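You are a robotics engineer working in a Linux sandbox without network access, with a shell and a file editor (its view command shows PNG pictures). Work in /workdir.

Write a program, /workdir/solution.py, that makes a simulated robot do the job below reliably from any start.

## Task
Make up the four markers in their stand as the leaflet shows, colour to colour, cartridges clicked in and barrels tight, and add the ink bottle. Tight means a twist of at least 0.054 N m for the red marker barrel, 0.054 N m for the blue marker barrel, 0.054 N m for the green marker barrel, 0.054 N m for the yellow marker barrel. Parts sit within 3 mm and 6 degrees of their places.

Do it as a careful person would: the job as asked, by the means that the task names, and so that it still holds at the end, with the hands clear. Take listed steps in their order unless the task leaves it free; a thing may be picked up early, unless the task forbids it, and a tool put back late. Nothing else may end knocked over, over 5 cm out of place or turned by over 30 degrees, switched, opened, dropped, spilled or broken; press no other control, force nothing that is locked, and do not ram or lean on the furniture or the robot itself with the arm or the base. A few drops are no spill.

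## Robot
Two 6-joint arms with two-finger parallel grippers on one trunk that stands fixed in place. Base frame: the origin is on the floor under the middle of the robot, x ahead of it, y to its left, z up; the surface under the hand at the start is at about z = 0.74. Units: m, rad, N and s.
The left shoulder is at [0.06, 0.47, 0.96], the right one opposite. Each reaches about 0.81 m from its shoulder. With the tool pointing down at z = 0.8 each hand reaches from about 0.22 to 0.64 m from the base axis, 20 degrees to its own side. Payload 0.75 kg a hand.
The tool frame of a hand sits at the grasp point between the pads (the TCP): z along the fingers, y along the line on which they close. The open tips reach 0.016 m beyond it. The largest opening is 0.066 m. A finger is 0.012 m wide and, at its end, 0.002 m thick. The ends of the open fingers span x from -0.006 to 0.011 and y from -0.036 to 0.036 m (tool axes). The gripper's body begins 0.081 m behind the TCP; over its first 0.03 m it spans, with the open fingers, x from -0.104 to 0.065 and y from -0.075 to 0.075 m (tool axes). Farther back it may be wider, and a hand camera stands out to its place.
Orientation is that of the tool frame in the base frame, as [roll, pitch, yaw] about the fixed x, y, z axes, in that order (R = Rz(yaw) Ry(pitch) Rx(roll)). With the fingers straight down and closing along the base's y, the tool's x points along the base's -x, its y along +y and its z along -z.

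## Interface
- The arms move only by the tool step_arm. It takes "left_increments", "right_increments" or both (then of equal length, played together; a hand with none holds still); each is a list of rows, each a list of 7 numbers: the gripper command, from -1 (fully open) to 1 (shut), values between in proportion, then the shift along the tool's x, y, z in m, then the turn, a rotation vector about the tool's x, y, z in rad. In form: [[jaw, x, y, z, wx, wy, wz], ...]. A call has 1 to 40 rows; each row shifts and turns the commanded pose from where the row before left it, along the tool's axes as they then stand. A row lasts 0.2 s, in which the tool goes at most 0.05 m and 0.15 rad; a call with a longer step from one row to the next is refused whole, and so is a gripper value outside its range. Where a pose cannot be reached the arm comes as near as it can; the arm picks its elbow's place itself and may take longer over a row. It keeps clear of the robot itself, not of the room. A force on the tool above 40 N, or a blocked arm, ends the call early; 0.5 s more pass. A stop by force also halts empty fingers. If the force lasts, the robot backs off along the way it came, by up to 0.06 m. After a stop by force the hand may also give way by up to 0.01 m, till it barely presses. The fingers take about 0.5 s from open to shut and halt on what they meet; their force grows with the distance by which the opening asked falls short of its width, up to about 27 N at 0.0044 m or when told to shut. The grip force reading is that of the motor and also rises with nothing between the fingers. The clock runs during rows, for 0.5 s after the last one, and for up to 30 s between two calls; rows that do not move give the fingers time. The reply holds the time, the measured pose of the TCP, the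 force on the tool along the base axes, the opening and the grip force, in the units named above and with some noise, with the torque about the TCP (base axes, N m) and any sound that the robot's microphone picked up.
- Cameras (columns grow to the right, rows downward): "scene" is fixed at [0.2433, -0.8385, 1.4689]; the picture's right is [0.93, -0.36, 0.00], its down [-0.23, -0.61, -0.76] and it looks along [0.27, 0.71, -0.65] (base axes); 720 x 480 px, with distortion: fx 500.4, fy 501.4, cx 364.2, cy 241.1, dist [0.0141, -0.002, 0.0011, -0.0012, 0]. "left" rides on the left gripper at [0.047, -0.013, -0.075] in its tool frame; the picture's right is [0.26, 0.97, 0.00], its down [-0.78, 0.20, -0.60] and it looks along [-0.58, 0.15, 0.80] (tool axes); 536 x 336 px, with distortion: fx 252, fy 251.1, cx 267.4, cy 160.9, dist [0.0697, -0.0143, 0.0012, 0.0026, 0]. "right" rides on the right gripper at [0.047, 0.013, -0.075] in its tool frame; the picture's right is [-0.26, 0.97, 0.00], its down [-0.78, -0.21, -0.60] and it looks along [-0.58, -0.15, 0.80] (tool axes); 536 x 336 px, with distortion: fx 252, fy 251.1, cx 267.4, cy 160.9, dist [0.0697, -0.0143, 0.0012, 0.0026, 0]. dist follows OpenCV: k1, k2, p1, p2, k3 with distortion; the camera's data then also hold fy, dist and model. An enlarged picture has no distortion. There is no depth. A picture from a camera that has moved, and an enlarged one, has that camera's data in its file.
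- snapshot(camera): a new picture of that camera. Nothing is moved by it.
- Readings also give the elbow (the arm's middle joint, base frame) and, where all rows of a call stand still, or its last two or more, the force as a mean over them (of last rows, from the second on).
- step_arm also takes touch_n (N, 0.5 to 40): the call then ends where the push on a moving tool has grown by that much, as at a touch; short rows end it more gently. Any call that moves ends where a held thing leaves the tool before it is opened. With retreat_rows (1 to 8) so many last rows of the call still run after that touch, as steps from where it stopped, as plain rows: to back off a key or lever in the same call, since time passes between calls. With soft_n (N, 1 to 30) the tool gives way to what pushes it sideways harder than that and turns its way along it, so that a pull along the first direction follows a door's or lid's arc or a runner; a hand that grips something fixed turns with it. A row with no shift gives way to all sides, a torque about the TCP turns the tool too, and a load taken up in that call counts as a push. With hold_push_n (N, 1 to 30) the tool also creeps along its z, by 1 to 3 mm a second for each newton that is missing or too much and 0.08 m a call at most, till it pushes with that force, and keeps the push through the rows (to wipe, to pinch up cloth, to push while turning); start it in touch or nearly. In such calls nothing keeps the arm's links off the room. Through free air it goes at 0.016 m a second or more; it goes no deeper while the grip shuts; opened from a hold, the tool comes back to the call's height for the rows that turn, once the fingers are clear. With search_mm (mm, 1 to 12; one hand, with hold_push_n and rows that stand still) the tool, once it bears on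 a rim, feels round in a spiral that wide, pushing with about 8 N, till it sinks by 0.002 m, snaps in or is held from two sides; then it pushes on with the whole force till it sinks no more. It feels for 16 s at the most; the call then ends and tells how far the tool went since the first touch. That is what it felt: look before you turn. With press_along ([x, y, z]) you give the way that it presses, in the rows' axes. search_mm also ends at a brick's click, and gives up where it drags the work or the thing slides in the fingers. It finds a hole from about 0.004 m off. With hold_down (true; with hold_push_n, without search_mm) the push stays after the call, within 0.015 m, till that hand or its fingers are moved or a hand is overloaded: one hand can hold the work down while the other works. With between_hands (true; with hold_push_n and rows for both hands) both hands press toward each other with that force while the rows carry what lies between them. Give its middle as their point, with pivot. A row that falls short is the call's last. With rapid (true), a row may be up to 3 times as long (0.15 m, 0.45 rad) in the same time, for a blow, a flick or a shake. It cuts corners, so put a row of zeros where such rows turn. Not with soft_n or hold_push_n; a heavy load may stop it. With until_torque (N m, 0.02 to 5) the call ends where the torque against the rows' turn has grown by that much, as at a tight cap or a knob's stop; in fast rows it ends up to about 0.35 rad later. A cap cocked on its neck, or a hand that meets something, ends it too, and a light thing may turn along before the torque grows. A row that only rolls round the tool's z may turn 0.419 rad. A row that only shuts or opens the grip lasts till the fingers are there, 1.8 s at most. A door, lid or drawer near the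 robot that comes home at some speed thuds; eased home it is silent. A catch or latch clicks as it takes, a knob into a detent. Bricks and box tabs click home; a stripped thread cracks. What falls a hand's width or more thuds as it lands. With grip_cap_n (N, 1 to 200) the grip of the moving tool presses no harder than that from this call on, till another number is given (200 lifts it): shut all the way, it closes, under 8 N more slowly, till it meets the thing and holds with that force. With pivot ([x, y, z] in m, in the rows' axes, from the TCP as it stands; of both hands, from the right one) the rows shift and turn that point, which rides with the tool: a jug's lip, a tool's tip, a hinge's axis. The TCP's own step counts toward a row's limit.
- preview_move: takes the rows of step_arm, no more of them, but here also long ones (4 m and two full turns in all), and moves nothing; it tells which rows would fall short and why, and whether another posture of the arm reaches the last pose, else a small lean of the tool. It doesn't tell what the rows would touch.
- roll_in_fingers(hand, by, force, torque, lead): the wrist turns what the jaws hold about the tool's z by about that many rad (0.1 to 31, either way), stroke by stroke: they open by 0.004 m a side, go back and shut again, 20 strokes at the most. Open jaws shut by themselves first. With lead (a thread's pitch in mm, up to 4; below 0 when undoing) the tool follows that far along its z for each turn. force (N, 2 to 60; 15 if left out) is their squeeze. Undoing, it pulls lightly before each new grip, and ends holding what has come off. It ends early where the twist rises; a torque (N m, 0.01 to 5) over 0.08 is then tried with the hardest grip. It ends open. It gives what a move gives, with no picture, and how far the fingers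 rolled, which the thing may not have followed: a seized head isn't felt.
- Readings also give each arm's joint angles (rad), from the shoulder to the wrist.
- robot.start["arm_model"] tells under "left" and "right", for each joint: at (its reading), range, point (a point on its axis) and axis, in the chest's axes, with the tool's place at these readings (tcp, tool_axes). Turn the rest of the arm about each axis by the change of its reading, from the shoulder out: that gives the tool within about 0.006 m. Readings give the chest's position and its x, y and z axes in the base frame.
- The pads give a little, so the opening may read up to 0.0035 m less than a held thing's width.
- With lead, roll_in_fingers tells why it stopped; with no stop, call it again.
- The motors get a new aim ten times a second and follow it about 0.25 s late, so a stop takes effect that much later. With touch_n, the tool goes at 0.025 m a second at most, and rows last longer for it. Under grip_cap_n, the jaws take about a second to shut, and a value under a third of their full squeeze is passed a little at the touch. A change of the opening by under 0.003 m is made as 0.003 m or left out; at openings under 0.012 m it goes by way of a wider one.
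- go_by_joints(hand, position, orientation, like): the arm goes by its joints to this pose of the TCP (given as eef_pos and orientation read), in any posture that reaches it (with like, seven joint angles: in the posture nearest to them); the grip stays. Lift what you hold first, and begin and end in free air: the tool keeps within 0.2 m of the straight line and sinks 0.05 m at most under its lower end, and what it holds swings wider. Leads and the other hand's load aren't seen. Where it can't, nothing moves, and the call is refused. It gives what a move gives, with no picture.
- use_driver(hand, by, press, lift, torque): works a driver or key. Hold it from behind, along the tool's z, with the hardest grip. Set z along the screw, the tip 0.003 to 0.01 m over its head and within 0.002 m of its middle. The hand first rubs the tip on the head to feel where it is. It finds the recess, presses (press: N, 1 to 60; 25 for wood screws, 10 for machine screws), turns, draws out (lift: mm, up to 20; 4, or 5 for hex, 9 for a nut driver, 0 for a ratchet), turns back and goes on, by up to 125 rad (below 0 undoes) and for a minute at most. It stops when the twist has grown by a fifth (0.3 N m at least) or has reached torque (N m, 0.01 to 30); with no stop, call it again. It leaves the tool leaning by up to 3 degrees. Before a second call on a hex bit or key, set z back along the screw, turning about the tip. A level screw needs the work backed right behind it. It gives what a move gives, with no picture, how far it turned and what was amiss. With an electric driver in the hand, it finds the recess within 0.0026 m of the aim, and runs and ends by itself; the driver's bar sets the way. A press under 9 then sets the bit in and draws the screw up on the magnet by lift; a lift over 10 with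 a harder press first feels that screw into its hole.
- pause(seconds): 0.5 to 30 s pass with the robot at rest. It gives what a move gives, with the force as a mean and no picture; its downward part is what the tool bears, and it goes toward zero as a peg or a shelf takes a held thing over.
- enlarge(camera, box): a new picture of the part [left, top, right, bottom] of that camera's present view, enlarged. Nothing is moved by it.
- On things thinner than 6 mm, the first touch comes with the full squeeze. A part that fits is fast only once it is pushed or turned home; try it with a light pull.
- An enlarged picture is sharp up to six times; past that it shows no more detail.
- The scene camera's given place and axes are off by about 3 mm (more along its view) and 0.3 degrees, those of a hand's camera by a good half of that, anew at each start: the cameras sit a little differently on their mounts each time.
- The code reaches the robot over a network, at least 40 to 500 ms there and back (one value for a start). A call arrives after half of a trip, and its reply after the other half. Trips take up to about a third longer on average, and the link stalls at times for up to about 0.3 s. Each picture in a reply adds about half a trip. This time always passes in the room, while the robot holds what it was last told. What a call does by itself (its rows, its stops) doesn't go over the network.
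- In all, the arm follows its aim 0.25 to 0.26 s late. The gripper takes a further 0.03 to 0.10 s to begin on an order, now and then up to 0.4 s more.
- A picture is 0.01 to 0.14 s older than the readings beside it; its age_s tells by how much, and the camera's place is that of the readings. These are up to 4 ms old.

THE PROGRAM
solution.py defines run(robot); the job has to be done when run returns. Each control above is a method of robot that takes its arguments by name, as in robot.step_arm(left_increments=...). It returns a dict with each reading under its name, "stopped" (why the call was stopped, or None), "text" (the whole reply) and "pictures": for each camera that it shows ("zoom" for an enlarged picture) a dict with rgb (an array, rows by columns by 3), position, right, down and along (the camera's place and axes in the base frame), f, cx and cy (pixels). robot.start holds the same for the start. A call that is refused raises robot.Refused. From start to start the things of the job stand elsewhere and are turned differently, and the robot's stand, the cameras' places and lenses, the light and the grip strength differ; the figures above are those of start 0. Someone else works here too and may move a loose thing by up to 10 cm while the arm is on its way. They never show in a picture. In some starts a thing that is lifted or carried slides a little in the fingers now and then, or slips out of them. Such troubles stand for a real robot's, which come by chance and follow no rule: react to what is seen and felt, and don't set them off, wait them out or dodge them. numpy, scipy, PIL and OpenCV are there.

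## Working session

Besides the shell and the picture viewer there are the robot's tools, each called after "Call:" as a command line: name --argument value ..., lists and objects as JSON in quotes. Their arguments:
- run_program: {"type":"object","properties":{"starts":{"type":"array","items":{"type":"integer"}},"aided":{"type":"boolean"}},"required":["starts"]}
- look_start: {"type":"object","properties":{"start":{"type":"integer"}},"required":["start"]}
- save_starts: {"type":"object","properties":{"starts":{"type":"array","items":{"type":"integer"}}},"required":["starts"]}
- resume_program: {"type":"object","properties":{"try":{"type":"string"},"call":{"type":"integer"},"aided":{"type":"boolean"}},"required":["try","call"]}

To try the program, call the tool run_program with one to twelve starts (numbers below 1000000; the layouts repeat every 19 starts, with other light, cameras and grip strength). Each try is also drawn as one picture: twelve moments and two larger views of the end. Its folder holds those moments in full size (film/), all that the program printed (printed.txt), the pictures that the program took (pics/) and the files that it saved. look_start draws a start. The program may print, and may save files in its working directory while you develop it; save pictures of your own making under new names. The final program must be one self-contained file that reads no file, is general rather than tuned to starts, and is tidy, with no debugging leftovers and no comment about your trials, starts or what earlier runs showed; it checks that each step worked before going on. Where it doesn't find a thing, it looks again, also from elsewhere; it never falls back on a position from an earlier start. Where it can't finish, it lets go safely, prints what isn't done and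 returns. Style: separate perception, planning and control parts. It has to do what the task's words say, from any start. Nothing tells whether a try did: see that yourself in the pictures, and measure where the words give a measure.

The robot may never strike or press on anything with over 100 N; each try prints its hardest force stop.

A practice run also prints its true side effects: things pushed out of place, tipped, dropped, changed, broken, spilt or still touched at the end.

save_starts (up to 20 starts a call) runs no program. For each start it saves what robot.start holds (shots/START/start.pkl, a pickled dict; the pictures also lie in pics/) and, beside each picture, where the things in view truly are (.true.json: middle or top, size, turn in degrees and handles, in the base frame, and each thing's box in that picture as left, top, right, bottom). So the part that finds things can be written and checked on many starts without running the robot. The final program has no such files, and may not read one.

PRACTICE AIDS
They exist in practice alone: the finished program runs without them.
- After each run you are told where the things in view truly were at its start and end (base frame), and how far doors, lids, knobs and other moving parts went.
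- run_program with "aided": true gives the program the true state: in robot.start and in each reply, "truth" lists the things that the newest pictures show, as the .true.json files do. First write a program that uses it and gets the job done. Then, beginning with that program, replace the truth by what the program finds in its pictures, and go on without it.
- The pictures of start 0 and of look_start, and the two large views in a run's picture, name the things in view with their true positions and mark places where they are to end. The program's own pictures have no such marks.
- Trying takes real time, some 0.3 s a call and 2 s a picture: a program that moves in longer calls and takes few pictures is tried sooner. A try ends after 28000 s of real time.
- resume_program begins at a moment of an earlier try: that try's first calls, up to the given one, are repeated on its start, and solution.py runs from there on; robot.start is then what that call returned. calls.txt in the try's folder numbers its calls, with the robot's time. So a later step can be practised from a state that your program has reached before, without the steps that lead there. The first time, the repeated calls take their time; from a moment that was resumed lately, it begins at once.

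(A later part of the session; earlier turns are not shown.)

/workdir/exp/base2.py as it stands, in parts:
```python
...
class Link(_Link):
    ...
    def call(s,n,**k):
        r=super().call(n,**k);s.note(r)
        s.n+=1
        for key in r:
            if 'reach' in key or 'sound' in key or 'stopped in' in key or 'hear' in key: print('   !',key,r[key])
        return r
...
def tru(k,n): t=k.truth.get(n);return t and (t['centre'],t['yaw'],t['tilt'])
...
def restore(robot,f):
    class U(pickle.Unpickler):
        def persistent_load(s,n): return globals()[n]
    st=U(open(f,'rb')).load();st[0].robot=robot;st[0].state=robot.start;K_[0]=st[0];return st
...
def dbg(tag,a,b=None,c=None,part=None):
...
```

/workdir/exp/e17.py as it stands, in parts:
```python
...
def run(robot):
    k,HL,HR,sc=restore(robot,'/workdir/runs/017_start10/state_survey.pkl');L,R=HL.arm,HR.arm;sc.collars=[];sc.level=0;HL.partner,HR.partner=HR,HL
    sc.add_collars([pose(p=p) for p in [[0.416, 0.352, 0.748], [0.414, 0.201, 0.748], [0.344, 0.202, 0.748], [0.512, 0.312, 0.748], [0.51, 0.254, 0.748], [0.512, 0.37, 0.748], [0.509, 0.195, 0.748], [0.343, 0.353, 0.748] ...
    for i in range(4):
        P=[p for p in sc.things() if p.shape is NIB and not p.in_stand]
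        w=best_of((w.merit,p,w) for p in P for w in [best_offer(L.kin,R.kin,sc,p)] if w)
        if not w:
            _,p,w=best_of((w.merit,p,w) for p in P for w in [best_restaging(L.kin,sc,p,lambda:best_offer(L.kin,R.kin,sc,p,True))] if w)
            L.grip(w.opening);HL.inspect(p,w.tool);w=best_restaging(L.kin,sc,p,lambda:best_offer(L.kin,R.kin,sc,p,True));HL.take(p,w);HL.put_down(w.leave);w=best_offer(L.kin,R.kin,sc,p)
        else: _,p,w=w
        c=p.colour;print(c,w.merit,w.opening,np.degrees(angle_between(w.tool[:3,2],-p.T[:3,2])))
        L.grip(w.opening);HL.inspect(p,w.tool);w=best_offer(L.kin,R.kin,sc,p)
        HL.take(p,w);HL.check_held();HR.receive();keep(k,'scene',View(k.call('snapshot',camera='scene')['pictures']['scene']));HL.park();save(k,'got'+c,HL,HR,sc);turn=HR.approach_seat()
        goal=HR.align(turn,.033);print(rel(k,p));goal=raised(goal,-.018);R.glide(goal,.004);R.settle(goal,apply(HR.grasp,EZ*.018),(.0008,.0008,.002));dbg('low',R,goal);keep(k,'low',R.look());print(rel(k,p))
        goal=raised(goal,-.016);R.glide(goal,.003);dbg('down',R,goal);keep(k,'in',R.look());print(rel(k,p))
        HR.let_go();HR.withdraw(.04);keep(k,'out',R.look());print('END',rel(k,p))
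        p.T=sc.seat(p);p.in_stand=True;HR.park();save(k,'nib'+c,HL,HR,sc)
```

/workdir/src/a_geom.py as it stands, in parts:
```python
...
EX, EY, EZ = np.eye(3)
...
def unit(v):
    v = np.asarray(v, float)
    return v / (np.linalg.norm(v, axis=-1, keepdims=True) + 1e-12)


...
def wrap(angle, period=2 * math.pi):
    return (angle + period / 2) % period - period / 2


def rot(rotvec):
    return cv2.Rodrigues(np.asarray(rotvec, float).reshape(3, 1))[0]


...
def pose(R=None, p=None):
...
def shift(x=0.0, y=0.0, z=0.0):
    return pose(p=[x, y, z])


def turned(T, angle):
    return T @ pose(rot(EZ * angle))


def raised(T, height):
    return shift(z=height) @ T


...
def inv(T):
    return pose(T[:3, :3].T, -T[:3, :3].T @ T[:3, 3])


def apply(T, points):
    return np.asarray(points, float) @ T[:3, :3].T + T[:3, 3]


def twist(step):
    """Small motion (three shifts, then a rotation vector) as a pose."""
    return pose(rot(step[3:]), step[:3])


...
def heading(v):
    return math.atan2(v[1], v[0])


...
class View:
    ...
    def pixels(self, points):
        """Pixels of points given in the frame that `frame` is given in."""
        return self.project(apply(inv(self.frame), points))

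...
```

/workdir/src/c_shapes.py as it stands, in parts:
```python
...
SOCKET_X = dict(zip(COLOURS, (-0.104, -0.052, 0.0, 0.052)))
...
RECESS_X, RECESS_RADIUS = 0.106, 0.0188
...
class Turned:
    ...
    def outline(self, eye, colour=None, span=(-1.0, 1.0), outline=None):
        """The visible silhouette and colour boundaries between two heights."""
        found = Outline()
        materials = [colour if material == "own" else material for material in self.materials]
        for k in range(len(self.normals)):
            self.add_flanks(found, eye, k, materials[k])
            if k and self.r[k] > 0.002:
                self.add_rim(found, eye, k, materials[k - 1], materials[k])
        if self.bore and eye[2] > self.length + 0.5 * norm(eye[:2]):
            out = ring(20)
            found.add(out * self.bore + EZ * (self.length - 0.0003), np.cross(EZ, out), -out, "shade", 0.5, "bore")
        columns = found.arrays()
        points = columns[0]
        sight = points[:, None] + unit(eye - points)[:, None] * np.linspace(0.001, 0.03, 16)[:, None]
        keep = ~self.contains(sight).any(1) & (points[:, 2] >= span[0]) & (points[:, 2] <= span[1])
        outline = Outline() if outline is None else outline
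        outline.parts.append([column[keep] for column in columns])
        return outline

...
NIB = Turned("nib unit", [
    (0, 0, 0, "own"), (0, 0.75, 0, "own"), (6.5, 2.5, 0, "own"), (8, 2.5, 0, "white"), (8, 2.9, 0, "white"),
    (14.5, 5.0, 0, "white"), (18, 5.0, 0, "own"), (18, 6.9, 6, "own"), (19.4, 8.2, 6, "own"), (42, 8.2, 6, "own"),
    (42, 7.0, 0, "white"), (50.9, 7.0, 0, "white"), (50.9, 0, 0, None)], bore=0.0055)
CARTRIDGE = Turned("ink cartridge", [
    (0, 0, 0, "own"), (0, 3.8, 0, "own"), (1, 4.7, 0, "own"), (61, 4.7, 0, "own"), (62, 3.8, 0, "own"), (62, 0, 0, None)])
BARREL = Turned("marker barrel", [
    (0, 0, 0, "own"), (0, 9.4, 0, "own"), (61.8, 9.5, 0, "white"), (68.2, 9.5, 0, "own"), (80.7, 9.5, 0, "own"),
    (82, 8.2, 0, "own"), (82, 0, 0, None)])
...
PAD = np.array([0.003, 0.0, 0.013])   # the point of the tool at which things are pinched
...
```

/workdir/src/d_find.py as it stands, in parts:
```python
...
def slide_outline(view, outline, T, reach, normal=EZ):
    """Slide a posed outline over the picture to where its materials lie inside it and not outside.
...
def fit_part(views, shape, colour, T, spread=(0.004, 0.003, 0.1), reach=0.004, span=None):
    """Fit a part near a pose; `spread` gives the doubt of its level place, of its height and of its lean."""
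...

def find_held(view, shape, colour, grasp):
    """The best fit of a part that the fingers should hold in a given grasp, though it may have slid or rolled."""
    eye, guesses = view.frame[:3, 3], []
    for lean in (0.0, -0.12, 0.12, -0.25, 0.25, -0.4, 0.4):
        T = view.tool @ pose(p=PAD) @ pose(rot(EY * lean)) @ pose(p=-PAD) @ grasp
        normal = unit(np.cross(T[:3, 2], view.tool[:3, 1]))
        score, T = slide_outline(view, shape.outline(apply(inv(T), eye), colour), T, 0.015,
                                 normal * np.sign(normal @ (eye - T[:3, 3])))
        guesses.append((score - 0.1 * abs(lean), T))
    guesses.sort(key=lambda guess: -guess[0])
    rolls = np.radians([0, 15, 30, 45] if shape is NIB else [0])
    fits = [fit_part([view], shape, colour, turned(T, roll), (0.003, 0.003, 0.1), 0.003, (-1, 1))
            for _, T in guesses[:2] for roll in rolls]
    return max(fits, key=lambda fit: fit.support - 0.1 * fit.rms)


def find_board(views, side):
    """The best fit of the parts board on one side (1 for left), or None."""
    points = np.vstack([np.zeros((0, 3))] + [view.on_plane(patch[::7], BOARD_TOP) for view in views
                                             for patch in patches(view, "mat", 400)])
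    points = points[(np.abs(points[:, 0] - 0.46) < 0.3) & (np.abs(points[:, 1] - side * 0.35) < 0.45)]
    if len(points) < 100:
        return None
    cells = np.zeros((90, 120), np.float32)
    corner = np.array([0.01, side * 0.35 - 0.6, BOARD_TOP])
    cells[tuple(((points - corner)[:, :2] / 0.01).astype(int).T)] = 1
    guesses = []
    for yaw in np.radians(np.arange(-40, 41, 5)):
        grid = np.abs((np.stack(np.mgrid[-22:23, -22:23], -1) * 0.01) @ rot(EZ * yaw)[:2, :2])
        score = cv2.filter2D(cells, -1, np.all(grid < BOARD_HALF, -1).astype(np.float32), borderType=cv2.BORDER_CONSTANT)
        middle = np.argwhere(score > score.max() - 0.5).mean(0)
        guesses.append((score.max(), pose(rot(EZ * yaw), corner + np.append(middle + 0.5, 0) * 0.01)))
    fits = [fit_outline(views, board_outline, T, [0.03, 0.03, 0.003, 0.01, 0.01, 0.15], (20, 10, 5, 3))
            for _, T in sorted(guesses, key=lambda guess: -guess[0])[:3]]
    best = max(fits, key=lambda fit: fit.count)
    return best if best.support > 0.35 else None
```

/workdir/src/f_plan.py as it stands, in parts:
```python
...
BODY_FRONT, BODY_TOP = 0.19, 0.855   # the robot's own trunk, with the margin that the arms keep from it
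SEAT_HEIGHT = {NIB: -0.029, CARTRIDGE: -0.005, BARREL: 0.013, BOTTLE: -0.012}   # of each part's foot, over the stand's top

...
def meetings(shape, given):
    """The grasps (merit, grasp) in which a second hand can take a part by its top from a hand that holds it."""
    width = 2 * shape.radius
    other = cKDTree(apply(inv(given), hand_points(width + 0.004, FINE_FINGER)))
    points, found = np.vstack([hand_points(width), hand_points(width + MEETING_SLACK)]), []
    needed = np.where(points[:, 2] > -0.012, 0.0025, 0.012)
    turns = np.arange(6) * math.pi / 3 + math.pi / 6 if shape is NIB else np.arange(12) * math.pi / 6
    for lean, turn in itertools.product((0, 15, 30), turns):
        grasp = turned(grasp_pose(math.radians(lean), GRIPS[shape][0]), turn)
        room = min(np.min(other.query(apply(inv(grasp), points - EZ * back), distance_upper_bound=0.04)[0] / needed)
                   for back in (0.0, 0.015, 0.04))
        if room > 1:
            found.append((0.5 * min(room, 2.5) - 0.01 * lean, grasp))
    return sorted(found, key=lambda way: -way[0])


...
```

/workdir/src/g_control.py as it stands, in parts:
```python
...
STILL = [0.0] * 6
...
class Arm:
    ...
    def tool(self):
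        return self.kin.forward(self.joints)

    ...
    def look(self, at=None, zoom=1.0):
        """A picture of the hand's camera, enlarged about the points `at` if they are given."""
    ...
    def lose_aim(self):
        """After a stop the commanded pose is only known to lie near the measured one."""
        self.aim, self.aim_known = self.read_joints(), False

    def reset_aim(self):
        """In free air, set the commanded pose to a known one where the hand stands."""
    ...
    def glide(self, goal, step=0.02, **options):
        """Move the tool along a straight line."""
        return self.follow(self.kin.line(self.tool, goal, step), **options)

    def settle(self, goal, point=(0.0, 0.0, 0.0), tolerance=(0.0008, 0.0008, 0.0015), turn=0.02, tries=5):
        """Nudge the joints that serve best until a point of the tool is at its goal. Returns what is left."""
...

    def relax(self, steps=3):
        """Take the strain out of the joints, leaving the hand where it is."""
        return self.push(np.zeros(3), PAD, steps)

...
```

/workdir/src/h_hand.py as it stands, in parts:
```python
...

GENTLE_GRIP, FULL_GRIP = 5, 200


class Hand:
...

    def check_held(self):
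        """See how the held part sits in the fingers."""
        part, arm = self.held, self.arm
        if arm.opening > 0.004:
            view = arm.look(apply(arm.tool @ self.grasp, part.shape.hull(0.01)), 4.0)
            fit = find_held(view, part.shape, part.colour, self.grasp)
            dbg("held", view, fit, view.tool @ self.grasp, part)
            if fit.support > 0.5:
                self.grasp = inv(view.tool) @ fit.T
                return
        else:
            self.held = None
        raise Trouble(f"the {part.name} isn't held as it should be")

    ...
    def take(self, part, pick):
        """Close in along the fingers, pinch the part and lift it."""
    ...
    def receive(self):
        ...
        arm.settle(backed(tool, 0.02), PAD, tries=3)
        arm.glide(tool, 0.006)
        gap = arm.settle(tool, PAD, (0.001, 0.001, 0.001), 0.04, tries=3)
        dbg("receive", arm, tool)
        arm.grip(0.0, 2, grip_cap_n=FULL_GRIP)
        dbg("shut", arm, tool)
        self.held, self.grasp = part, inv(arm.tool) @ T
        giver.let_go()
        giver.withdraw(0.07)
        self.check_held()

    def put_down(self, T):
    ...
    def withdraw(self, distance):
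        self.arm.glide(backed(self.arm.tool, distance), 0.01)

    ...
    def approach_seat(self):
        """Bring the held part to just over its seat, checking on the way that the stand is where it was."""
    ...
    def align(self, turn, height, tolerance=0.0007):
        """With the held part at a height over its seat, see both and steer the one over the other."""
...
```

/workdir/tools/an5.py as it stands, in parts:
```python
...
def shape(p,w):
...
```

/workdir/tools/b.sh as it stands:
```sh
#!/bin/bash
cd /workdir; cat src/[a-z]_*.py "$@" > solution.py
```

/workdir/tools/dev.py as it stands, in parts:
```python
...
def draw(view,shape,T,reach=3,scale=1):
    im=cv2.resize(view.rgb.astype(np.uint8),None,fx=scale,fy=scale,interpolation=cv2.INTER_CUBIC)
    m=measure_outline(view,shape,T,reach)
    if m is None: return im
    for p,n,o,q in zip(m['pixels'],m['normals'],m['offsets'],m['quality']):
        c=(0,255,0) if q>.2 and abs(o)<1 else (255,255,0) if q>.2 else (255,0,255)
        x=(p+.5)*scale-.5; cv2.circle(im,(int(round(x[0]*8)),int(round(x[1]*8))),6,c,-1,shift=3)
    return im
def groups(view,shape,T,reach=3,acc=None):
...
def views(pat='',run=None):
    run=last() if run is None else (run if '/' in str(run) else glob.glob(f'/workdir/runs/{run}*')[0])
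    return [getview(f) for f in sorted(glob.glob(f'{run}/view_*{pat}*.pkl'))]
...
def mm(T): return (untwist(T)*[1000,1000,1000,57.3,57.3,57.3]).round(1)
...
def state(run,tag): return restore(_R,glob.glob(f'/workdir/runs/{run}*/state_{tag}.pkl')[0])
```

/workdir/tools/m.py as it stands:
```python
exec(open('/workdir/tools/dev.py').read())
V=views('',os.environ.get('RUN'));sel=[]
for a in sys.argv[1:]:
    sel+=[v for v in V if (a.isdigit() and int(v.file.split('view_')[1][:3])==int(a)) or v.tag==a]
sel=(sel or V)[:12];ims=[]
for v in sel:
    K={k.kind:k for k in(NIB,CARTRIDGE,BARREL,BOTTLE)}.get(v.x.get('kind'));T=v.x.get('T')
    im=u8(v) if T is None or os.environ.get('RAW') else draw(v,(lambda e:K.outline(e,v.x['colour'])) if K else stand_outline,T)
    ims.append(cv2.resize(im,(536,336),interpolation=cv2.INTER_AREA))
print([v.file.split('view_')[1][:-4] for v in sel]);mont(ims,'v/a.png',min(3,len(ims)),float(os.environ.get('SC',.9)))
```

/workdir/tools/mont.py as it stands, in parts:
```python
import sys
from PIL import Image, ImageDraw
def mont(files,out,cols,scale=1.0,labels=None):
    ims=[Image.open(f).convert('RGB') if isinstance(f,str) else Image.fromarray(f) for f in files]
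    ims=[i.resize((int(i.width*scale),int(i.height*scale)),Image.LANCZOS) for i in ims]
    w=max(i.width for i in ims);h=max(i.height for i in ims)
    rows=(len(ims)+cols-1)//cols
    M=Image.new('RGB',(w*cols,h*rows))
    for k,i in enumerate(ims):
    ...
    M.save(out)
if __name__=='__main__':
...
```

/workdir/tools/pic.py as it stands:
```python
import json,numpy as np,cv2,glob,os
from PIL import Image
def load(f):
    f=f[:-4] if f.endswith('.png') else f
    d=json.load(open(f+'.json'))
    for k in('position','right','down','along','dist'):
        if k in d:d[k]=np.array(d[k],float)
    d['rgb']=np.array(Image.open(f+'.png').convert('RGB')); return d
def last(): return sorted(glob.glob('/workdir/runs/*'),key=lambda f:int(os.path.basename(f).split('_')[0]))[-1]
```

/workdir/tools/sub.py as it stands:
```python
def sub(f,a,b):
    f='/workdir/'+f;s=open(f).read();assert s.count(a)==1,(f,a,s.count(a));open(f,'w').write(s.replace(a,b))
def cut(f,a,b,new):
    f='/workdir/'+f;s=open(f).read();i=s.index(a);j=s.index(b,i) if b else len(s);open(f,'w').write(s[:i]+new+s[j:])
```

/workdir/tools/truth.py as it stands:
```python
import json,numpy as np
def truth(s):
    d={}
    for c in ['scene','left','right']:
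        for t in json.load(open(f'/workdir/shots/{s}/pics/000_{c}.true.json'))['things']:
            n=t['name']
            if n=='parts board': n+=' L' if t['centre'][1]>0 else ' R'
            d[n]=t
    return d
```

```bash
cd /workdir; SC=1.1 python tools/m.py 2 3
```

```text
['002_held', '003_held']
```

View /workdir/v/a.png

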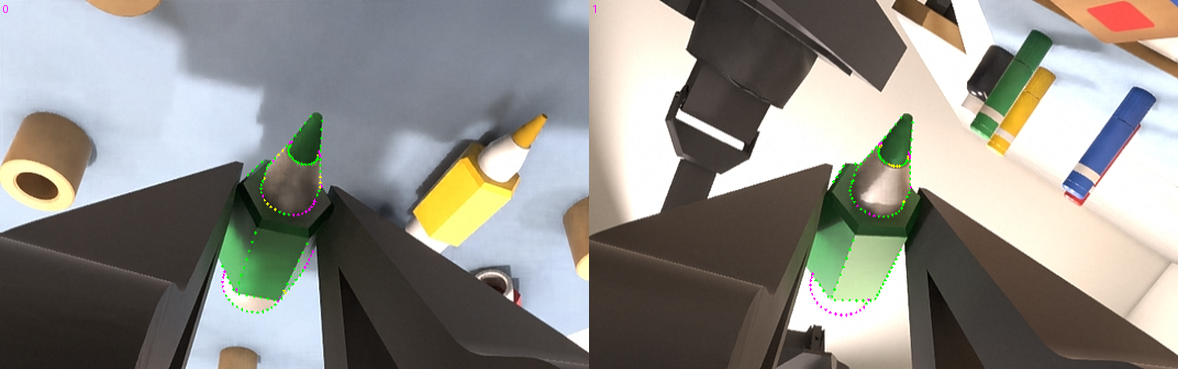

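```bash
cd /workdir; python - <<'E'
exec(open('/workdir/tools/sub.py').read())
f='src/d_find.py'
sub(f,'''    return max(fits, key=lambda fit: fit.support - 0.1 * fit.rms)
''','''    best = max(fits, key=lambda fit: fit.support - 0.1 * fit.rms)
    roll = heading((inv(view.tool @ grasp) @ best.T)[:3, 0])
    best.T = turned(best.T, (wrap(roll, math.pi / 3) if shape is NIB else 0.0) - roll)
    return best
''')
f='src/h_hand.py'
sub(f,'''    def check_held(self):
        """See how the held part sits in the fingers."""
        part, arm = self.held, self.arm
''','''    def wait_for_flats(self):
        """A nib unit that is pinched at two corners rolls on until the fingers lie on two flats."""
        for _ in range(12):
            before = self.arm.opening
            self.arm.link.call("pause", seconds=1.0 if before < NIB_FLATS else 3.0)
            dbg("flats", self.arm.opening)
            if before - 0.00015 < self.arm.opening < NIB_FLATS:
                return

    def check_held(self):
        """See how the held part sits in the fingers."""
        part, arm = self.held, self.arm
''')
sub(f,'GENTLE_GRIP, FULL_GRIP = 5, 200','GENTLE_GRIP, FULL_GRIP = 5, 200\nNIB_FLATS = 0.0163')
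sub(f,'''        giver.withdraw(0.07)
''','''        giver.withdraw(0.07)
        self.wait_for_flats()
''')
sub('exp/e17.py','HL.take(p,w);HL.check_held()','HL.take(p,w);HL.wait_for_flats();HL.check_held()')
E
tools/b.sh exp/base2.py exp/e17.py
```

```text
(no output)
```

Call:
resume_program --try "017_start10" --call 54 --aided true

```text
start 10: the program crashed; ended at 246 s after 45 calls; force stops 0; side effects: markers nib2 is still touched; picture: runs/025_start10/film.png
truly, at the start (base frame, m): marker stand middle [0.405, -0.015, 0.76], turned 66.0 degrees; red nib unit middle [0.401, 0.368, 0.756], turned -37.0 degrees; blue nib unit middle [0.393, 0.308, 0.756], turned -4.0 degrees; green nib unit middle [0.356, 0.247, 0.756], turned 108.0 degrees; yellow nib unit middle [0.354, 0.305, 0.756], turned 102.0 degrees; ink bottle middle [0.313, -0.446, 0.779], turned -9.0 degrees; red ink cartridge middle [0.511, 0.255, 0.779], turned -90.0 degrees; red marker barrel middle [0.442, -0.407, 0.789], turned -83.0 degrees; blue ink cartridge middle [0.512, 0.371, 0.779], turned -90.0 degrees; blue marker barrel middle [0.43, -0.318, 0.789], turned -83.0 degrees; green ink cartridge middle [0.51, 0.197, 0.779], turned -90.0 degrees; green marker barrel middle [0.346, -0.329, 0.789], turned -83.0 degrees; yellow ink cartridge middle [0.511, 0.313, 0.779], turned -90.0 degrees; yellow marker barrel middle [0.358, -0.418, 0.789], turned -83.0 degrees; parts board middle [0.456, 0.286, 0.753], turned -90.0 degrees; parts board middle [0.454, -0.385, 0.752], turned -83.0 degrees
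truly, at the end (base frame, m): marker stand middle [0.405, -0.015, 0.76], turned 66.0 degrees; red nib unit middle [0.401, 0.368, 0.756], turned -37.0 degrees; blue nib unit middle [0.393, 0.308, 0.756], turned -4.0 degrees; green nib unit middle [0.372, 0.019, 0.878], turned -24.0 degrees; yellow nib unit middle [0.354, 0.305, 0.756], turned 102.0 degrees; ink bottle middle [0.313, -0.446, 0.779], turned -9.0 degrees; red ink cartridge middle [0.511, 0.255, 0.779], turned -90.0 degrees; red marker barrel middle [0.442, -0.407, 0.789], turned -83.0 degrees; blue marker barrel middle [0.43, -0.318, 0.789], turned -83.0 degrees; green ink cartridge middle [0.51, 0.197, 0.779], turned -90.0 degrees; green marker barrel middle [0.346, -0.329, 0.789], turned -83.0 degrees; yellow ink cartridge middle [0.511, 0.313, 0.779], turned -90.0 degrees; yellow marker barrel middle [0.358, -0.418, 0.789], turned -83.0 degrees; parts board middle [0.456, 0.286, 0.753], turned -90.0 degrees; marker set leaflet middle [0.774, -0.032, 0.873], turned -89.0 degrees; parts board middle [0.454, -0.385, 0.752], turned -83.0 degrees
green 2.1990169943749414 0.03493708882941972 109.9999999999583
  inspect 57 v1 ([0.1, -0.3, -0.2, -0.5, 0.0, -0.1], 0.89, 154) ([0.356, 0.247, 0.756], 108.0, 90)
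  take 65 [ 1.2  0.4 -0.2] lag [-0. 10. -3.  7.  8. -9.] F [-5.1, 5.4, 2.5] w 0.0351
  shut 66 [1.6 0.4 0.2] lag [-0. 10. -0.  5.  5. -9.] F [-5.0, 6.5, 2.1] w 0.0174
  flats 68 0.0174 
  flats 69 0.0174 
  flats 70 0.0174 
  flats 71 0.0174 
  flats 72 0.0174 
  flats 73 0.0174 
  flats 74 0.0174 
  flats 75 0.0174 
  flats 76 0.0174 
  flats 77 0.0174 
  flats 78 0.0174 
  flats 79 0.0174 
  held 80 v2 ([-0.1, 0.6, 0.1, 0.4, 0.6, 0.1], 0.71, 100) ([0.358, 0.245, 0.802], 108.0, 90)
  held 85 v3 ([0.1, -0.5, 0.4, -0.4, 0.1, 0.1], 0.76, 105) ([0.37, 0.019, 0.879], -24.0, 40)
  meet 87 v4 ([-0.4, 0.1, 0.1, 0.4, -0.0, -0.1], 0.62, 58) ([0.371, 0.018, 0.879], -24.0, 40)
  meet 89 v5 ([0.3, -0.1, -0.4, 0.1, -0.1, 0.1], 0.63, 55) ([0.371, 0.018, 0.879], -24.0, 40)
  receive 94 [0.  0.8 1.3] lag [ 3. 14. -3.  4. -1.  0.] F [-7.6, -8.1, -0.2] w 0.0279
  shut 95 [0.1 0.4 0.6] lag [ 3. 13. -4.  4. -1.  1.] F [-1.7, -4.5, 1.4] w 0.0153
  flats 98 0.0153 
  held 99 v6 ([10.0, 3.5, 11.1, 3.0, -17.7, -4.4], 0.47, 32) ([0.372, 0.019, 0.878], -24.0, 40)
Traceback (most recent call last):
  File "solution.py", line 1908, in run
    HL.take(p,w);HL.wait_for_flats();HL.check_held();HR.receive();keep(k,'scene',View(k.call('snapshot',camera='scene')['pictures']['scene']));HL.park();save(k,'got'+c,HL,HR,sc);turn=HR.approach_seat()
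                                                     ~~~~~~~~~~^^
  File "solution.py", line 1743, in receive
    self.check_held()
    ~~~~~~~~~~~~~~~^^
  File "solution.py", line 1668, in check_held
    raise Trouble(f"the {part.name} isn't held as it should be")
<run_path>.Trouble: the green nib unit isn't held as it should be
```

```bash
cd /workdir; SC=0.9 python tools/m.py 4 5 6
```

```text
['004_meet', '005_meet', '006_held']
```

View /workdir/v/a.png

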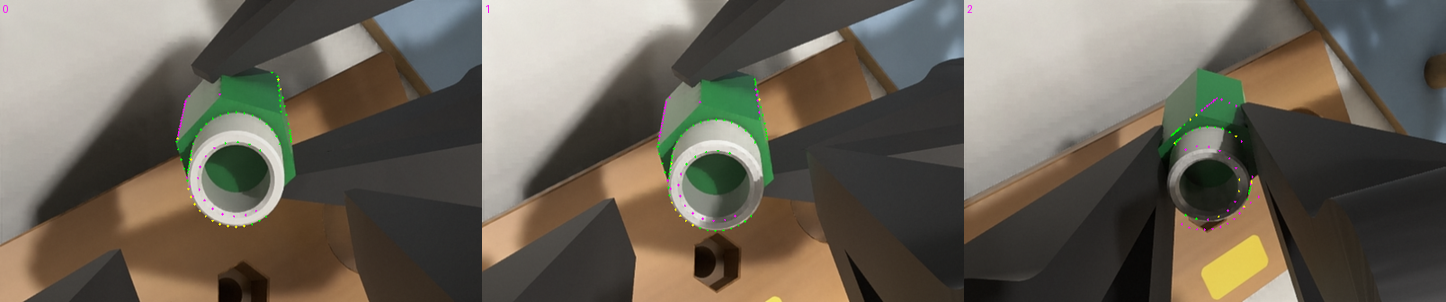

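```bash
cd /workdir; python - <<'E'
exec(open('/workdir/tools/sub.py').read())
f='src/d_find.py'
cut(f,'def find_held(','def find_board(','''def find_held(view, shape, colour, grasp):
    """The best fit of a part that the fingers should hold in a given grasp, though it may have slid or rolled."""
    eye, expected = view.frame[:3, 3], view.tool @ grasp
    fits = [fit_part([view], shape, colour, expected, (0.002, 0.002, 0.04), 0.003, (-1, 1))]
    if fits[0].support < 0.75 or fits[0].rms > 0.7:
        guesses = []
        for lean in (0.0, -0.12, 0.12, -0.25, 0.25, -0.4, 0.4):
            T = view.tool @ pose(p=PAD) @ pose(rot(EY * lean)) @ pose(p=-PAD) @ grasp
            normal = unit(np.cross(T[:3, 2], view.tool[:3, 1]))
            normal = normal * np.sign(normal @ (eye - T[:3, 3]))
            for along in (-0.006, 0.0, 0.006):
                moved = T @ shift(z=along)
                guesses.append((slide_outline(view, shape.outline(apply(inv(moved), eye), colour), moved, 0.009, normal),
                                0.1 * abs(lean)))
        guesses.sort(key=lambda guess: guess[1] - guess[0][0])
        rolls = np.radians([0, 15, 30, -15] if shape is NIB else [0])
        fits += [fit_part([view], shape, colour, turned(T, roll), (0.003, 0.003, 0.1), 0.003, (-1, 1))
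                 for T in [expected] + [guess[0][1] for guess in guesses[:3]] for roll in rolls]
    usual = max(fits[0].tried, 1)
    for fit in fits:
        between = abs(apply(inv(view.tool) @ fit.T, EZ * shape.length / 2)[1])
        fit.score = fit.support * min(1.0, fit.tried / usual) - 0.1 * fit.rms - 50 * max(0.0, between - 0.0015)
    fits[0].score += 0.04
    best = max(fits, key=lambda fit: fit.score)
    roll = heading((inv(expected) @ best.T)[:3, 0])
    best.T = turned(best.T, (wrap(roll, math.pi / 3) if shape is NIB else 0.0) - roll)
    return best


''')
f='src/h_hand.py'
cut(f,'    def wait_for_flats','    def check_held','')
sub(f,'        self.wait_for_flats()\n','')
sub(f,'\nNIB_FLATS = 0.0163','')
sub('exp/e17.py','HL.wait_for_flats();','')
sub('src/f_plan.py','0.5 * min(room, 2.5) - 0.01 * lean','0.5 * min(room, 2.5) - 0.02 * abs(lean - 15)')
E
python - <<'E'
exec(open('/workdir/tools/dev.py').read())
for run in('024','025'):
  for v in views('held',run):
    t0=time.time() if 0 else 0
    P=v.x['prior'];f=find_held(v,NIB,'green',inv(v.tool)@P);print(mm(inv(P)@f.T),round(f.support,2),f.count,round(f.rms,2),np.sqrt(np.diag(f.covariance))*[1e3,1e3,1e3,57,57,57])
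    for d in([3,0,0,0,0,0],[0,0,-4,0,0,0],[0,0,0,8,0,20]):
        G=inv(v.tool)@P;G=pose(p=PAD)@twist(np.array([d[0],0,d[2],0,d[3],0])/[1e3,1e3,1e3,57,57,57])@pose(p=-PAD)@turned(G,d[5]/57)
        g=find_held(v,NIB,'green',G);print('    ',mm(inv(f.T)@g.T),round(g.support,2))
E
```

```text
[-0.  -0.1  0.4  0.1  0.1  0.1] 0.75 105 0.42 [0.1318 0.5625 0.4838 0.4558 0.1871 0.6065]
     [-0.   0.1 -0.1  0.1  0.   0. ] 0.75
     [-0.1  0.5 -0.5  0.4  0.1  0.1] 0.75
     [ 0.  -0.2  0.1 -0.1 -0.  -0.2] 0.75
[ -0.2  -0.3   0.2  -0.3  -0.2 -11.3] 0.76 100 0.26 [0.3129 0.4279 0.4309 0.4113 0.34   0.6625]
     [ 0.  0. -0.  0. -0.  0.] 0.76
     [ 0.1  0.2 -0.2  0.1 -0.1  0. ] 0.76
     [ 0.   0.  -0.   0.  -0.  60.1] 0.76
[-0.1  0.3  0.3  0.1  0.5 -0. ] 0.71 100 0.5 [0.1413 0.5754 0.467  0.4724 0.2067 0.6509]
     [-0.   0.1 -0.1  0.1  0.   0. ] 0.7
     [-0.1  0.5 -0.4  0.4  0.1  0.2] 0.71
     [ 0.1 -0.2  0.2 -0.2 -0.   0. ] 0.71
[ 0.  -0.3  0.2 -0.2  0.1 -0.1] 0.74 103 0.38 [0.126  0.505  0.4056 0.4602 0.1781 0.531 ]
     [-0.   0.1 -0.1  0.1  0.   0. ] 0.74
     [-0.1  0.5 -0.4  0.4  0.1 -0. ] 0.74
     [ 0.  -0.2  0.1 -0.2 -0.   0. ] 0.76
[ 0.5 -0.5 -2.1 -1.2  1.2 -0.4] 0.61 52 0.61 [0.2786 0.2601 0.6404 0.3466 0.3818 0.9002]
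     [-2.1 -0.2  5.9 -0.6 -0.8 -2.9] 0.48
     [ 0.1 -0.  -0.3  0.   0.1  0. ] 0.6
     [-0.2 -0.2  0.1 -0.2  0.2 -0.7] 0.6
```

```bash
cd /workdir; python - <<'E'
exec(open('/workdir/tools/dev.py').read())
ims=[]
for v in views('meet','025')[:1]+views('held','025')[2:]:
    P=v.x['T'] if v.tag=='meet' else find_held(v,NIB,'green',inv(v.tool)@v.x['prior']).T
    c=v.pixels(apply(P,[0,0,.04])).astype(int);im=draw(v,lambda e:NIB.outline(e,'green'),P,scale=2)
    print(v.size,c,groups(v,lambda e:NIB.outline(e,'green'),P,5))
    im=np.pad(im,((300,300),(300,300),(0,0)));ims.append(im[2*c[1]+50:2*c[1]+550,2*c[0]+50:2*c[0]+550])
mont(ims,'v/a.png',2,1.1)
E
```

```text
[536 332] [262 169] {'bore': -0.57, 'crease': 0.03, 'flank10': 0.04, 'flank8': -0.01, 'rim10': 0.04, 'rim11': -0.23, 'rim8': 0.02, 'rim9': -0.01}
[536 332] [271 171] {'bore': -0.36, 'crease': -0.02, 'flank10': -0.25, 'rim10': 0.0, 'rim11': -0.07, 'rim8': -0.01}
```

View /workdir/v/a.png

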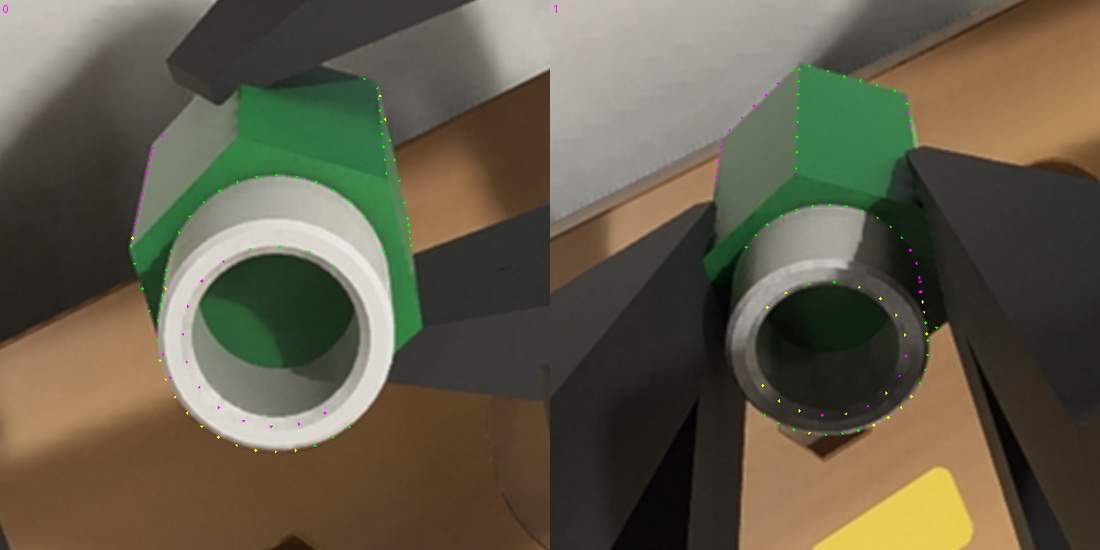

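```bash
cd /workdir; python - <<'E'
exec(open('/workdir/tools/sub.py').read())
f='src/c_shapes.py'
sub(f,'(50.9, 7.0, 0, "white"), (50.9, 0, 0, None)], bore=0.0055)','(50.5, 7.0, 0, "white"), (50.9, 6.6, 0, "white"), (50.9, 0, 0, None)], bore=0.005)')
sub(f,'(self.length - 0.0003)','(self.length - 0.0005)')
sub('src/f_plan.py','SEAT_HEIGHT = {NIB: -0.029, CARTRIDGE: -0.005,','SEAT_HEIGHT = {NIB: -0.029, CARTRIDGE: 0.013,')
E
tools/b.sh exp/base2.py exp/e17.py
```

```text
(no output)
```

Call:
resume_program --try "017_start10" --call 54 --aided true

```text
start 10: the program crashed; ended at 350 s after 118 calls; force stops 0; side effects: markers nib1 is still touched; picture: runs/026_start10/film.png
truly, at the start (base frame, m): marker stand middle [0.405, -0.015, 0.76], turned 66.0 degrees; red nib unit middle [0.401, 0.368, 0.756], turned -37.0 degrees; blue nib unit middle [0.393, 0.308, 0.756], turned -4.0 degrees; green nib unit middle [0.356, 0.247, 0.756], turned 108.0 degrees; yellow nib unit middle [0.354, 0.305, 0.756], turned 102.0 degrees; ink bottle middle [0.313, -0.446, 0.779], turned -9.0 degrees; red ink cartridge middle [0.511, 0.255, 0.779], turned -90.0 degrees; red marker barrel middle [0.442, -0.407, 0.789], turned -83.0 degrees; blue ink cartridge middle [0.512, 0.371, 0.779], turned -90.0 degrees; blue marker barrel middle [0.43, -0.318, 0.789], turned -83.0 degrees; green ink cartridge middle [0.51, 0.197, 0.779], turned -90.0 degrees; green marker barrel middle [0.346, -0.329, 0.789], turned -83.0 degrees; yellow ink cartridge middle [0.511, 0.313, 0.779], turned -90.0 degrees; yellow marker barrel middle [0.358, -0.418, 0.789], turned -83.0 degrees; parts board middle [0.456, 0.286, 0.753], turned -90.0 degrees; parts board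 middle [0.454, -0.385, 0.752], turned -83.0 degrees
truly, at the end (base frame, m): marker stand middle [0.405, -0.015, 0.76], turned 66.0 degrees; red nib unit middle [0.401, 0.368, 0.756], turned -37.0 degrees; blue nib unit middle [0.367, 0.021, 0.877], turned -13.0 degrees; green nib unit middle [0.404, -0.015, 0.775], turned -174.0 degrees; yellow nib unit middle [0.426, 0.031, 0.784], turned 65.0 degrees; ink bottle middle [0.313, -0.446, 0.779], turned -9.0 degrees; red marker barrel middle [0.442, -0.407, 0.789], turned -83.0 degrees; blue marker barrel middle [0.43, -0.318, 0.789], turned -83.0 degrees; green ink cartridge middle [0.51, 0.197, 0.779], turned -90.0 degrees; green marker barrel middle [0.346, -0.329, 0.789], turned -83.0 degrees; yellow marker barrel middle [0.358, -0.418, 0.789], turned -83.0 degrees; parts board middle [0.456, 0.286, 0.753], turned -90.0 degrees; marker set leaflet middle [0.774, -0.032, 0.873], turned -89.0 degrees; parts board middle [0.454, -0.385, 0.752], turned -83.0 degrees
, -0.1], 0.81, 108) ([0.356, 0.302, 0.795], 102.0, 90)
  held 120 v15 ([0.6, -4.2, -0.5, -3.4, -2.5, -29.8], 0.77, 97) ([0.368, 0.018, 0.877], -48.0, 46)
  meet 122 v16 ([0.1, -0.2, 0.5, 0.2, 0.2, -0.1], 0.93, 95) ([0.368, 0.017, 0.877], -48.0, 46)
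  meet 124 v17 ([-0.0, -0.3, -0.0, -0.1, -0.0, 0.1], 0.93, 97) ([0.368, 0.017, 0.877], -48.0, 46)
  receive 130 [1.  0.6 1.9] lag [ 3. 13. -2. -0. -3.  3.] F [-9.7, -11.0, -0.8] w 0.0282
  shut 131 [0.8 0.3 1.6] lag [ 2. 13. -2.  4. -4.  0.] F [-5.7, -7.8, 0.3] w 0.0153
  held 134 v18 ([0.3, 0.7, -1.3, -0.4, 0.9, 0.0], 0.82, 109) ([0.37, 0.018, 0.876], -47.0, 46)
SAVED gotyellow call 136 287.3
  stand 138 v20 ([-0.9, -0.1, 1.7, -0.1, 0.3, -0.0], 0.96, 174) 
  stand 141 v21 ([0.7, 0.4, 1.2, -0.1, 0.3, 0.1], 0.97, 103) 
  align 141 [-1.1  0.   1.2] lag [  2.  13.  19.   1. -18.  -5.] F [3.2, 4.1, 3.8] w 0.0153
([-2.7, 2.3, 3.6], 0.0, 0)
  low 147 [-0.   0.8  0.4] lag [-0. 12. -1.  1. -2. -5.] F [-10.9, -15.0, 0.5] w 0.0153
([-1.3, 1.8, -15.4], 0.0, 0)
  down 149 [ 1.3  3.9 13.2] lag [-3. 30. 14.  1. -7. -5.] F [3.0, 4.6, 13.2] w 0.0153
([2.2, 1.2, -18.4], 0.0, 0)
END ([-1.4, -0.5, -21.4], -1.0, 13)
SAVED nibyellow call 154 317.6
blue 2.1990169943749414 0.03493708882941972 109.99999999995829
  inspect 157 v25 ([2.0, -0.2, 0.1, 0.1, -0.8, -8.1], 0.87, 151) ([0.393, 0.308, 0.756], -4.0, 90)
  take 164 [ 0.5  0.8 -0.6] lag [-0. 10.  0.  5.  5. -1.] F [-7.2, 2.2, 1.5] w 0.0351
  shut 165 [0.8 0.6 0.1] lag [ 2. 10.  3.  3. -2.  2.] F [-7.7, 0.4, 2.2] w 0.0174
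  held 167 v26 ([0.8, 0.2, 0.2, -0.3, -0.5, 0.3], 0.73, 104) ([0.392, 0.308, 0.792], -5.0, 90)
  held 172 v27 ([0.1, -0.3, 0.2, -0.3, -0.1, -0.2], 0.49, 72) ([0.367, 0.021, 0.878], -13.0, 50)
Traceback (most recent call last):
  File "solution.py", line 1907, in run
    HL.take(p,w);HL.check_held();HR.receive();keep(k,'scene',View(k.call('snapshot',camera='scene')['pictures']['scene']));HL.park();save(k,'got'+c,HL,HR,sc);turn=HR.approach_seat()
                                 ~~~~~~~~~~^^
  File "solution.py", line 1722, in receive
    giver.check_held()
    ~~~~~~~~~~~~~~~~^^
  File "solution.py", line 1668, in check_held
    raise Trouble(f"the {part.name} isn't held as it should be")
<run_path>.Trouble: the blue nib unit isn't held as it should be
```

```bash
cd /workdir; head -32 runs/026*/printed.txt | cut -c1-200; SC=0.8 python tools/m.py 8 9 11 20 21 22 23 24 27
```

```text
green 2.1990169943749414 0.03493708882941972 109.9999999999583
  inspect 57 v1 ([-0.0, -0.7, 0.2, -1.0, 0.2, 0.0], 0.9, 157) ([0.356, 0.247, 0.756], 108.0, 90)
  take 65 [ 0.6  1.  -0.5] lag [ 6. 11. -2.  1.  9.  3.] F [-4.3, 6.1, 4.5] w 0.0351
  shut 66 [ 0.4  0.2 -0. ] lag [ 2. 10.  1.  1.  2.  2.] F [-4.6, 6.4, 3.2] w 0.0177
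  held 68 v2 ([0.9, 0.5, -0.1, -0.2, -1.1, -0.2], 0.73, 107) ([0.354, 0.249, 0.794], 107.0, 90)
  held 73 v3 ([-0.2, 0.1, -0.1, 0.1, 0.4, 0.2], 0.82, 115) ([0.363, 0.023, 0.886], 56.0, 70)
  meet 75 v4 ([-1.6, 0.2, -2.5, 0.2, 0.1, -0.2], 0.57, 40) ([0.363, 0.023, 0.886], 57.0, 70)
  meet 77 v5 ([-0.5, -0.1, -0.1, -0.2, -0.0, -0.2], 0.57, 41) ([0.364, 0.023, 0.886], 57.0, 70)
  receive 80 [-0.2 -0.3 -0.9] lag [ 2. 14. 11. 11. -6. -5.] F [3.1, 1.8, 3.6] w 0.0279
  shut 81 [-0.6 -0.  -1.8] lag [ 2. 14.  8.  8. -2. -4.] F [4.7, 2.5, 4.2] w 0.0153
  held 84 v6 ([0.9, -0.2, 1.2, 0.1, -0.6, 0.0], 0.81, 100) ([0.364, 0.023, 0.884], 56.0, 70)
SAVED gotgreen call 86 202.3
  stand 88 v8 ([-0.0, 0.1, 0.4, -0.1, 0.1, -0.1], 0.95, 231) 
  stand 91 v9 ([0.1, 0.6, 0.2, -0.1, 0.1, -0.0], 0.98, 185) 
  align 95 [-0.3 -0.1  0.6] lag [ 2. 13.  2. -8. -3.  1.] F [-5.7, -9.4, 1.4] w 0.0153
([-1.7, 1.4, 4.6], 0.0, 0)
  low 97 [-0.4  0.1 -2. ] lag [ 1.  9.  9.  1. -3.  2.] F [2.7, 3.5, 1.9] w 0.0153
([-0.8, 1.8, -15.4], 0.0, 1)
  down 99 [ 0.3  1.  11.6] lag [  1.  28.  13.  -6. -21.  12.] F [-2.3, -1.6, 14.0] w 0.0153
([0.5, 1.3, -18.4], 0.0, 1)
END ([-0.4, 0.9, -30.5], 0.0, 0)
SAVED nibgreen call 104 229.7
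yellow 2.1190169943749413 0.03493708882941972 119.99999999993383
  inspect 107 v13 ([-1.0, 0.3, -2.0, 0.3, 0.9, 0.3], 0.88, 155) ([0.354, 0.305, 0.756], 102.0, 90)
  take 112 [ 1.  -0.8 -0. ] lag [ 3.  6.  5.  8.  7. -7.] F [-2.3, 3.9, 3.2] w 0.0345
  shut 113 [ 1.2 -1.  -0. ] lag [ 3.  6.  5.  8.  7. -7.] F [-1.3, 2.9, 3.6] w 0.0174
  held 115 v14 ([-1.1, -0.2, 0.7, -0.2, 0.3, -0.1], 0.81, 108) ([0.356, 0.302, 0.795], 102.0, 90)
  held 120 v15 ([0.6, -4.2, -0.5, -3.4, -2.5, -29.8], 0.77, 97) ([0.368, 0.018, 0.877], -48.0, 46)
  meet 122 v16 ([0.1, -0.2, 0.5, 0.2, 0.2, -0.1], 0.93, 95) ([0.368, 0.017, 0.877], -48.0, 46)
  meet 124 v17 ([-0.0, -0.3, -0.0, -0.1, -0.0, 0.1], 0.93, 97) ([0.368, 0.017, 0.877], -48.0, 46)
  receive 130 [1.  0.6 1.9] lag [ 3. 13. -2. -0. -3.  3.] F [-9.7, -11.0, -0.8] w 0.0282
  shut 131 [0.8 0.3 1.6] lag [ 2. 13. -2.  4. -4.  0.] F [-5.7, -7.8, 0.3] w 0.0153
['008_stand', '009_stand', '011_in', '020_stand', '021_stand', '022_low', '023_in', '024_out', '027_held']
```

View /workdir/v/a.png

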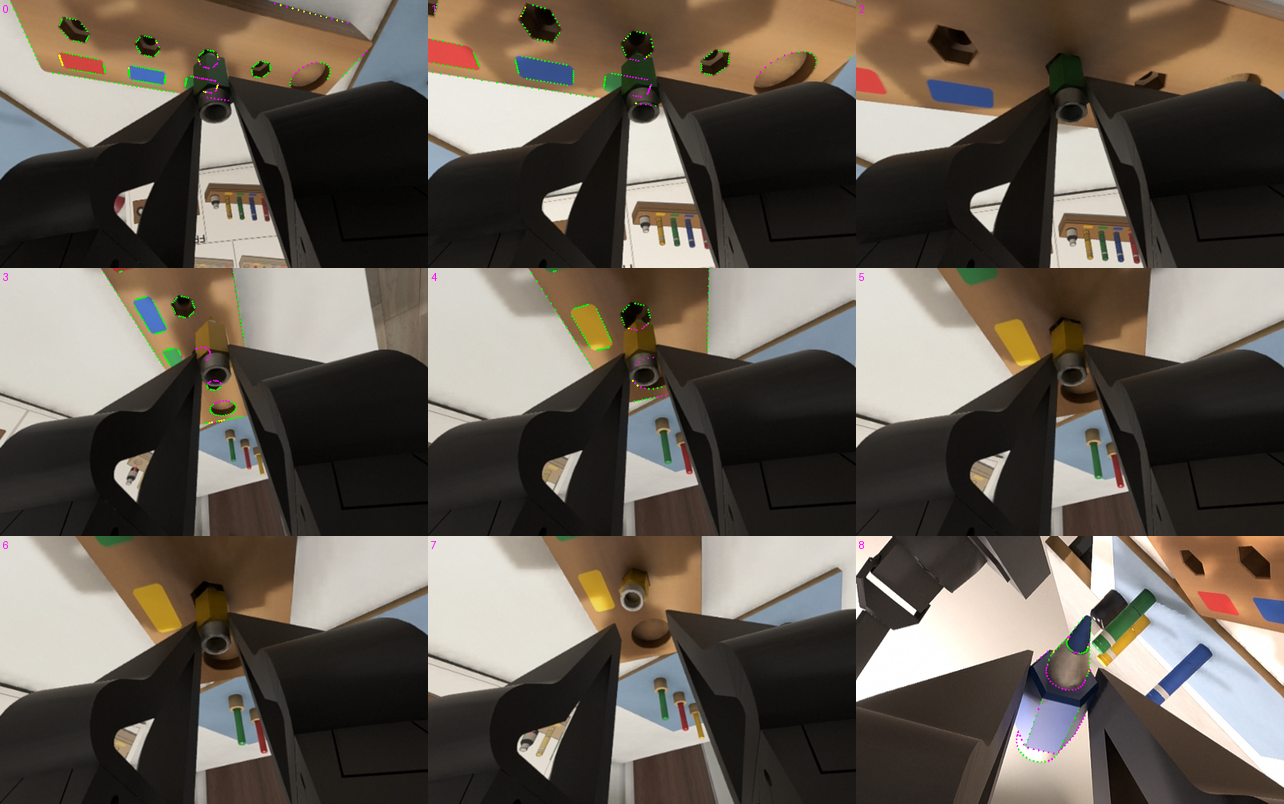

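```bash
cd /workdir; python - <<'E'
exec(open('/workdir/tools/sub.py').read())
sub('src/f_plan.py','SEAT_HEIGHT = {NIB: -0.029, CARTRIDGE: 0.013, BARREL: 0.013,','SEAT_HEIGHT = {NIB: -0.030, CARTRIDGE: 0.012, BARREL: 0.012,')
sub('src/g_control.py','    def relax(self','''    def feel(self, direction, force, rows=3, **options):
        """Let the robot press along a direction by its own sense of force; returns its account of that."""
        reply = self.link.call("step_arm", **{f"{self.name}_increments": [[self.jaw] + STILL] * rows}, hold_push_n=force,
                               press_along=(self.tool[:3, :3].T @ direction).tolist(), **options)
        self.lose_aim()
        return reply["text"]

    def relax(self''')
sub('src/h_hand.py','if fit.support > 0.5:\n                self.grasp','if fit.support > 0.35:\n                self.grasp')
E
cat >> exp/base2.py <<'E'
def rel(k,p):
    t=k.truth[p.name];s=k.truth['marker stand'];S=pose(rot(EZ*np.radians(s['yaw'])),np.array(s['centre'])+[0,0,.02])
    return ((apply(inv(S),t['centre'])-[SOCKET_X.get(p.colour,RECESS_X),0,p.shape.length/2])*1000).round(1).tolist(),round(wrap(t['yaw']-s['yaw'],60),1),t['tilt']
def said(text): return ' | '.join(l for l in text.splitlines() if not l.startswith(('left_','right_','chest','picture','time_s','truth')))[:500]
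E
cat > exp/e18.py <<'E'
def run(robot):
    k,HL,HR,sc=restore(robot,'/workdir/runs/026_start10/state_gotyellow.pkl');L,R=HL.arm,HR.arm;p=HR.held
    turn=HR.approach_seat();goal0=HR.align(turn,.034);print(rel(k,p));foot=apply(HR.grasp,EZ*.018)
    for off in([0,0],[.0015,0],[0,-.002]):
        goal=pose(p=[*off,-.019])@goal0;R.glide(goal,.004);R.settle(goal,foot,(.0008,.0008,.002));dbg('low',R,goal);R.look();print(rel(k,p));t0=k.state['time_s']
        print(said(R.feel(-EZ,5,search_mm=3)),round(k.state['time_s']-t0,1));dbg('felt',R,goal);R.look();print(rel(k,p),tru(k,'marker stand'))
        R.glide(raised(R.tool,.03),.004);R.reset_aim();HR.check_held();goal0=HR.align(turn,.034)
E
tools/b.sh exp/base2.py exp/e18.py
```

```text
(no output)
```

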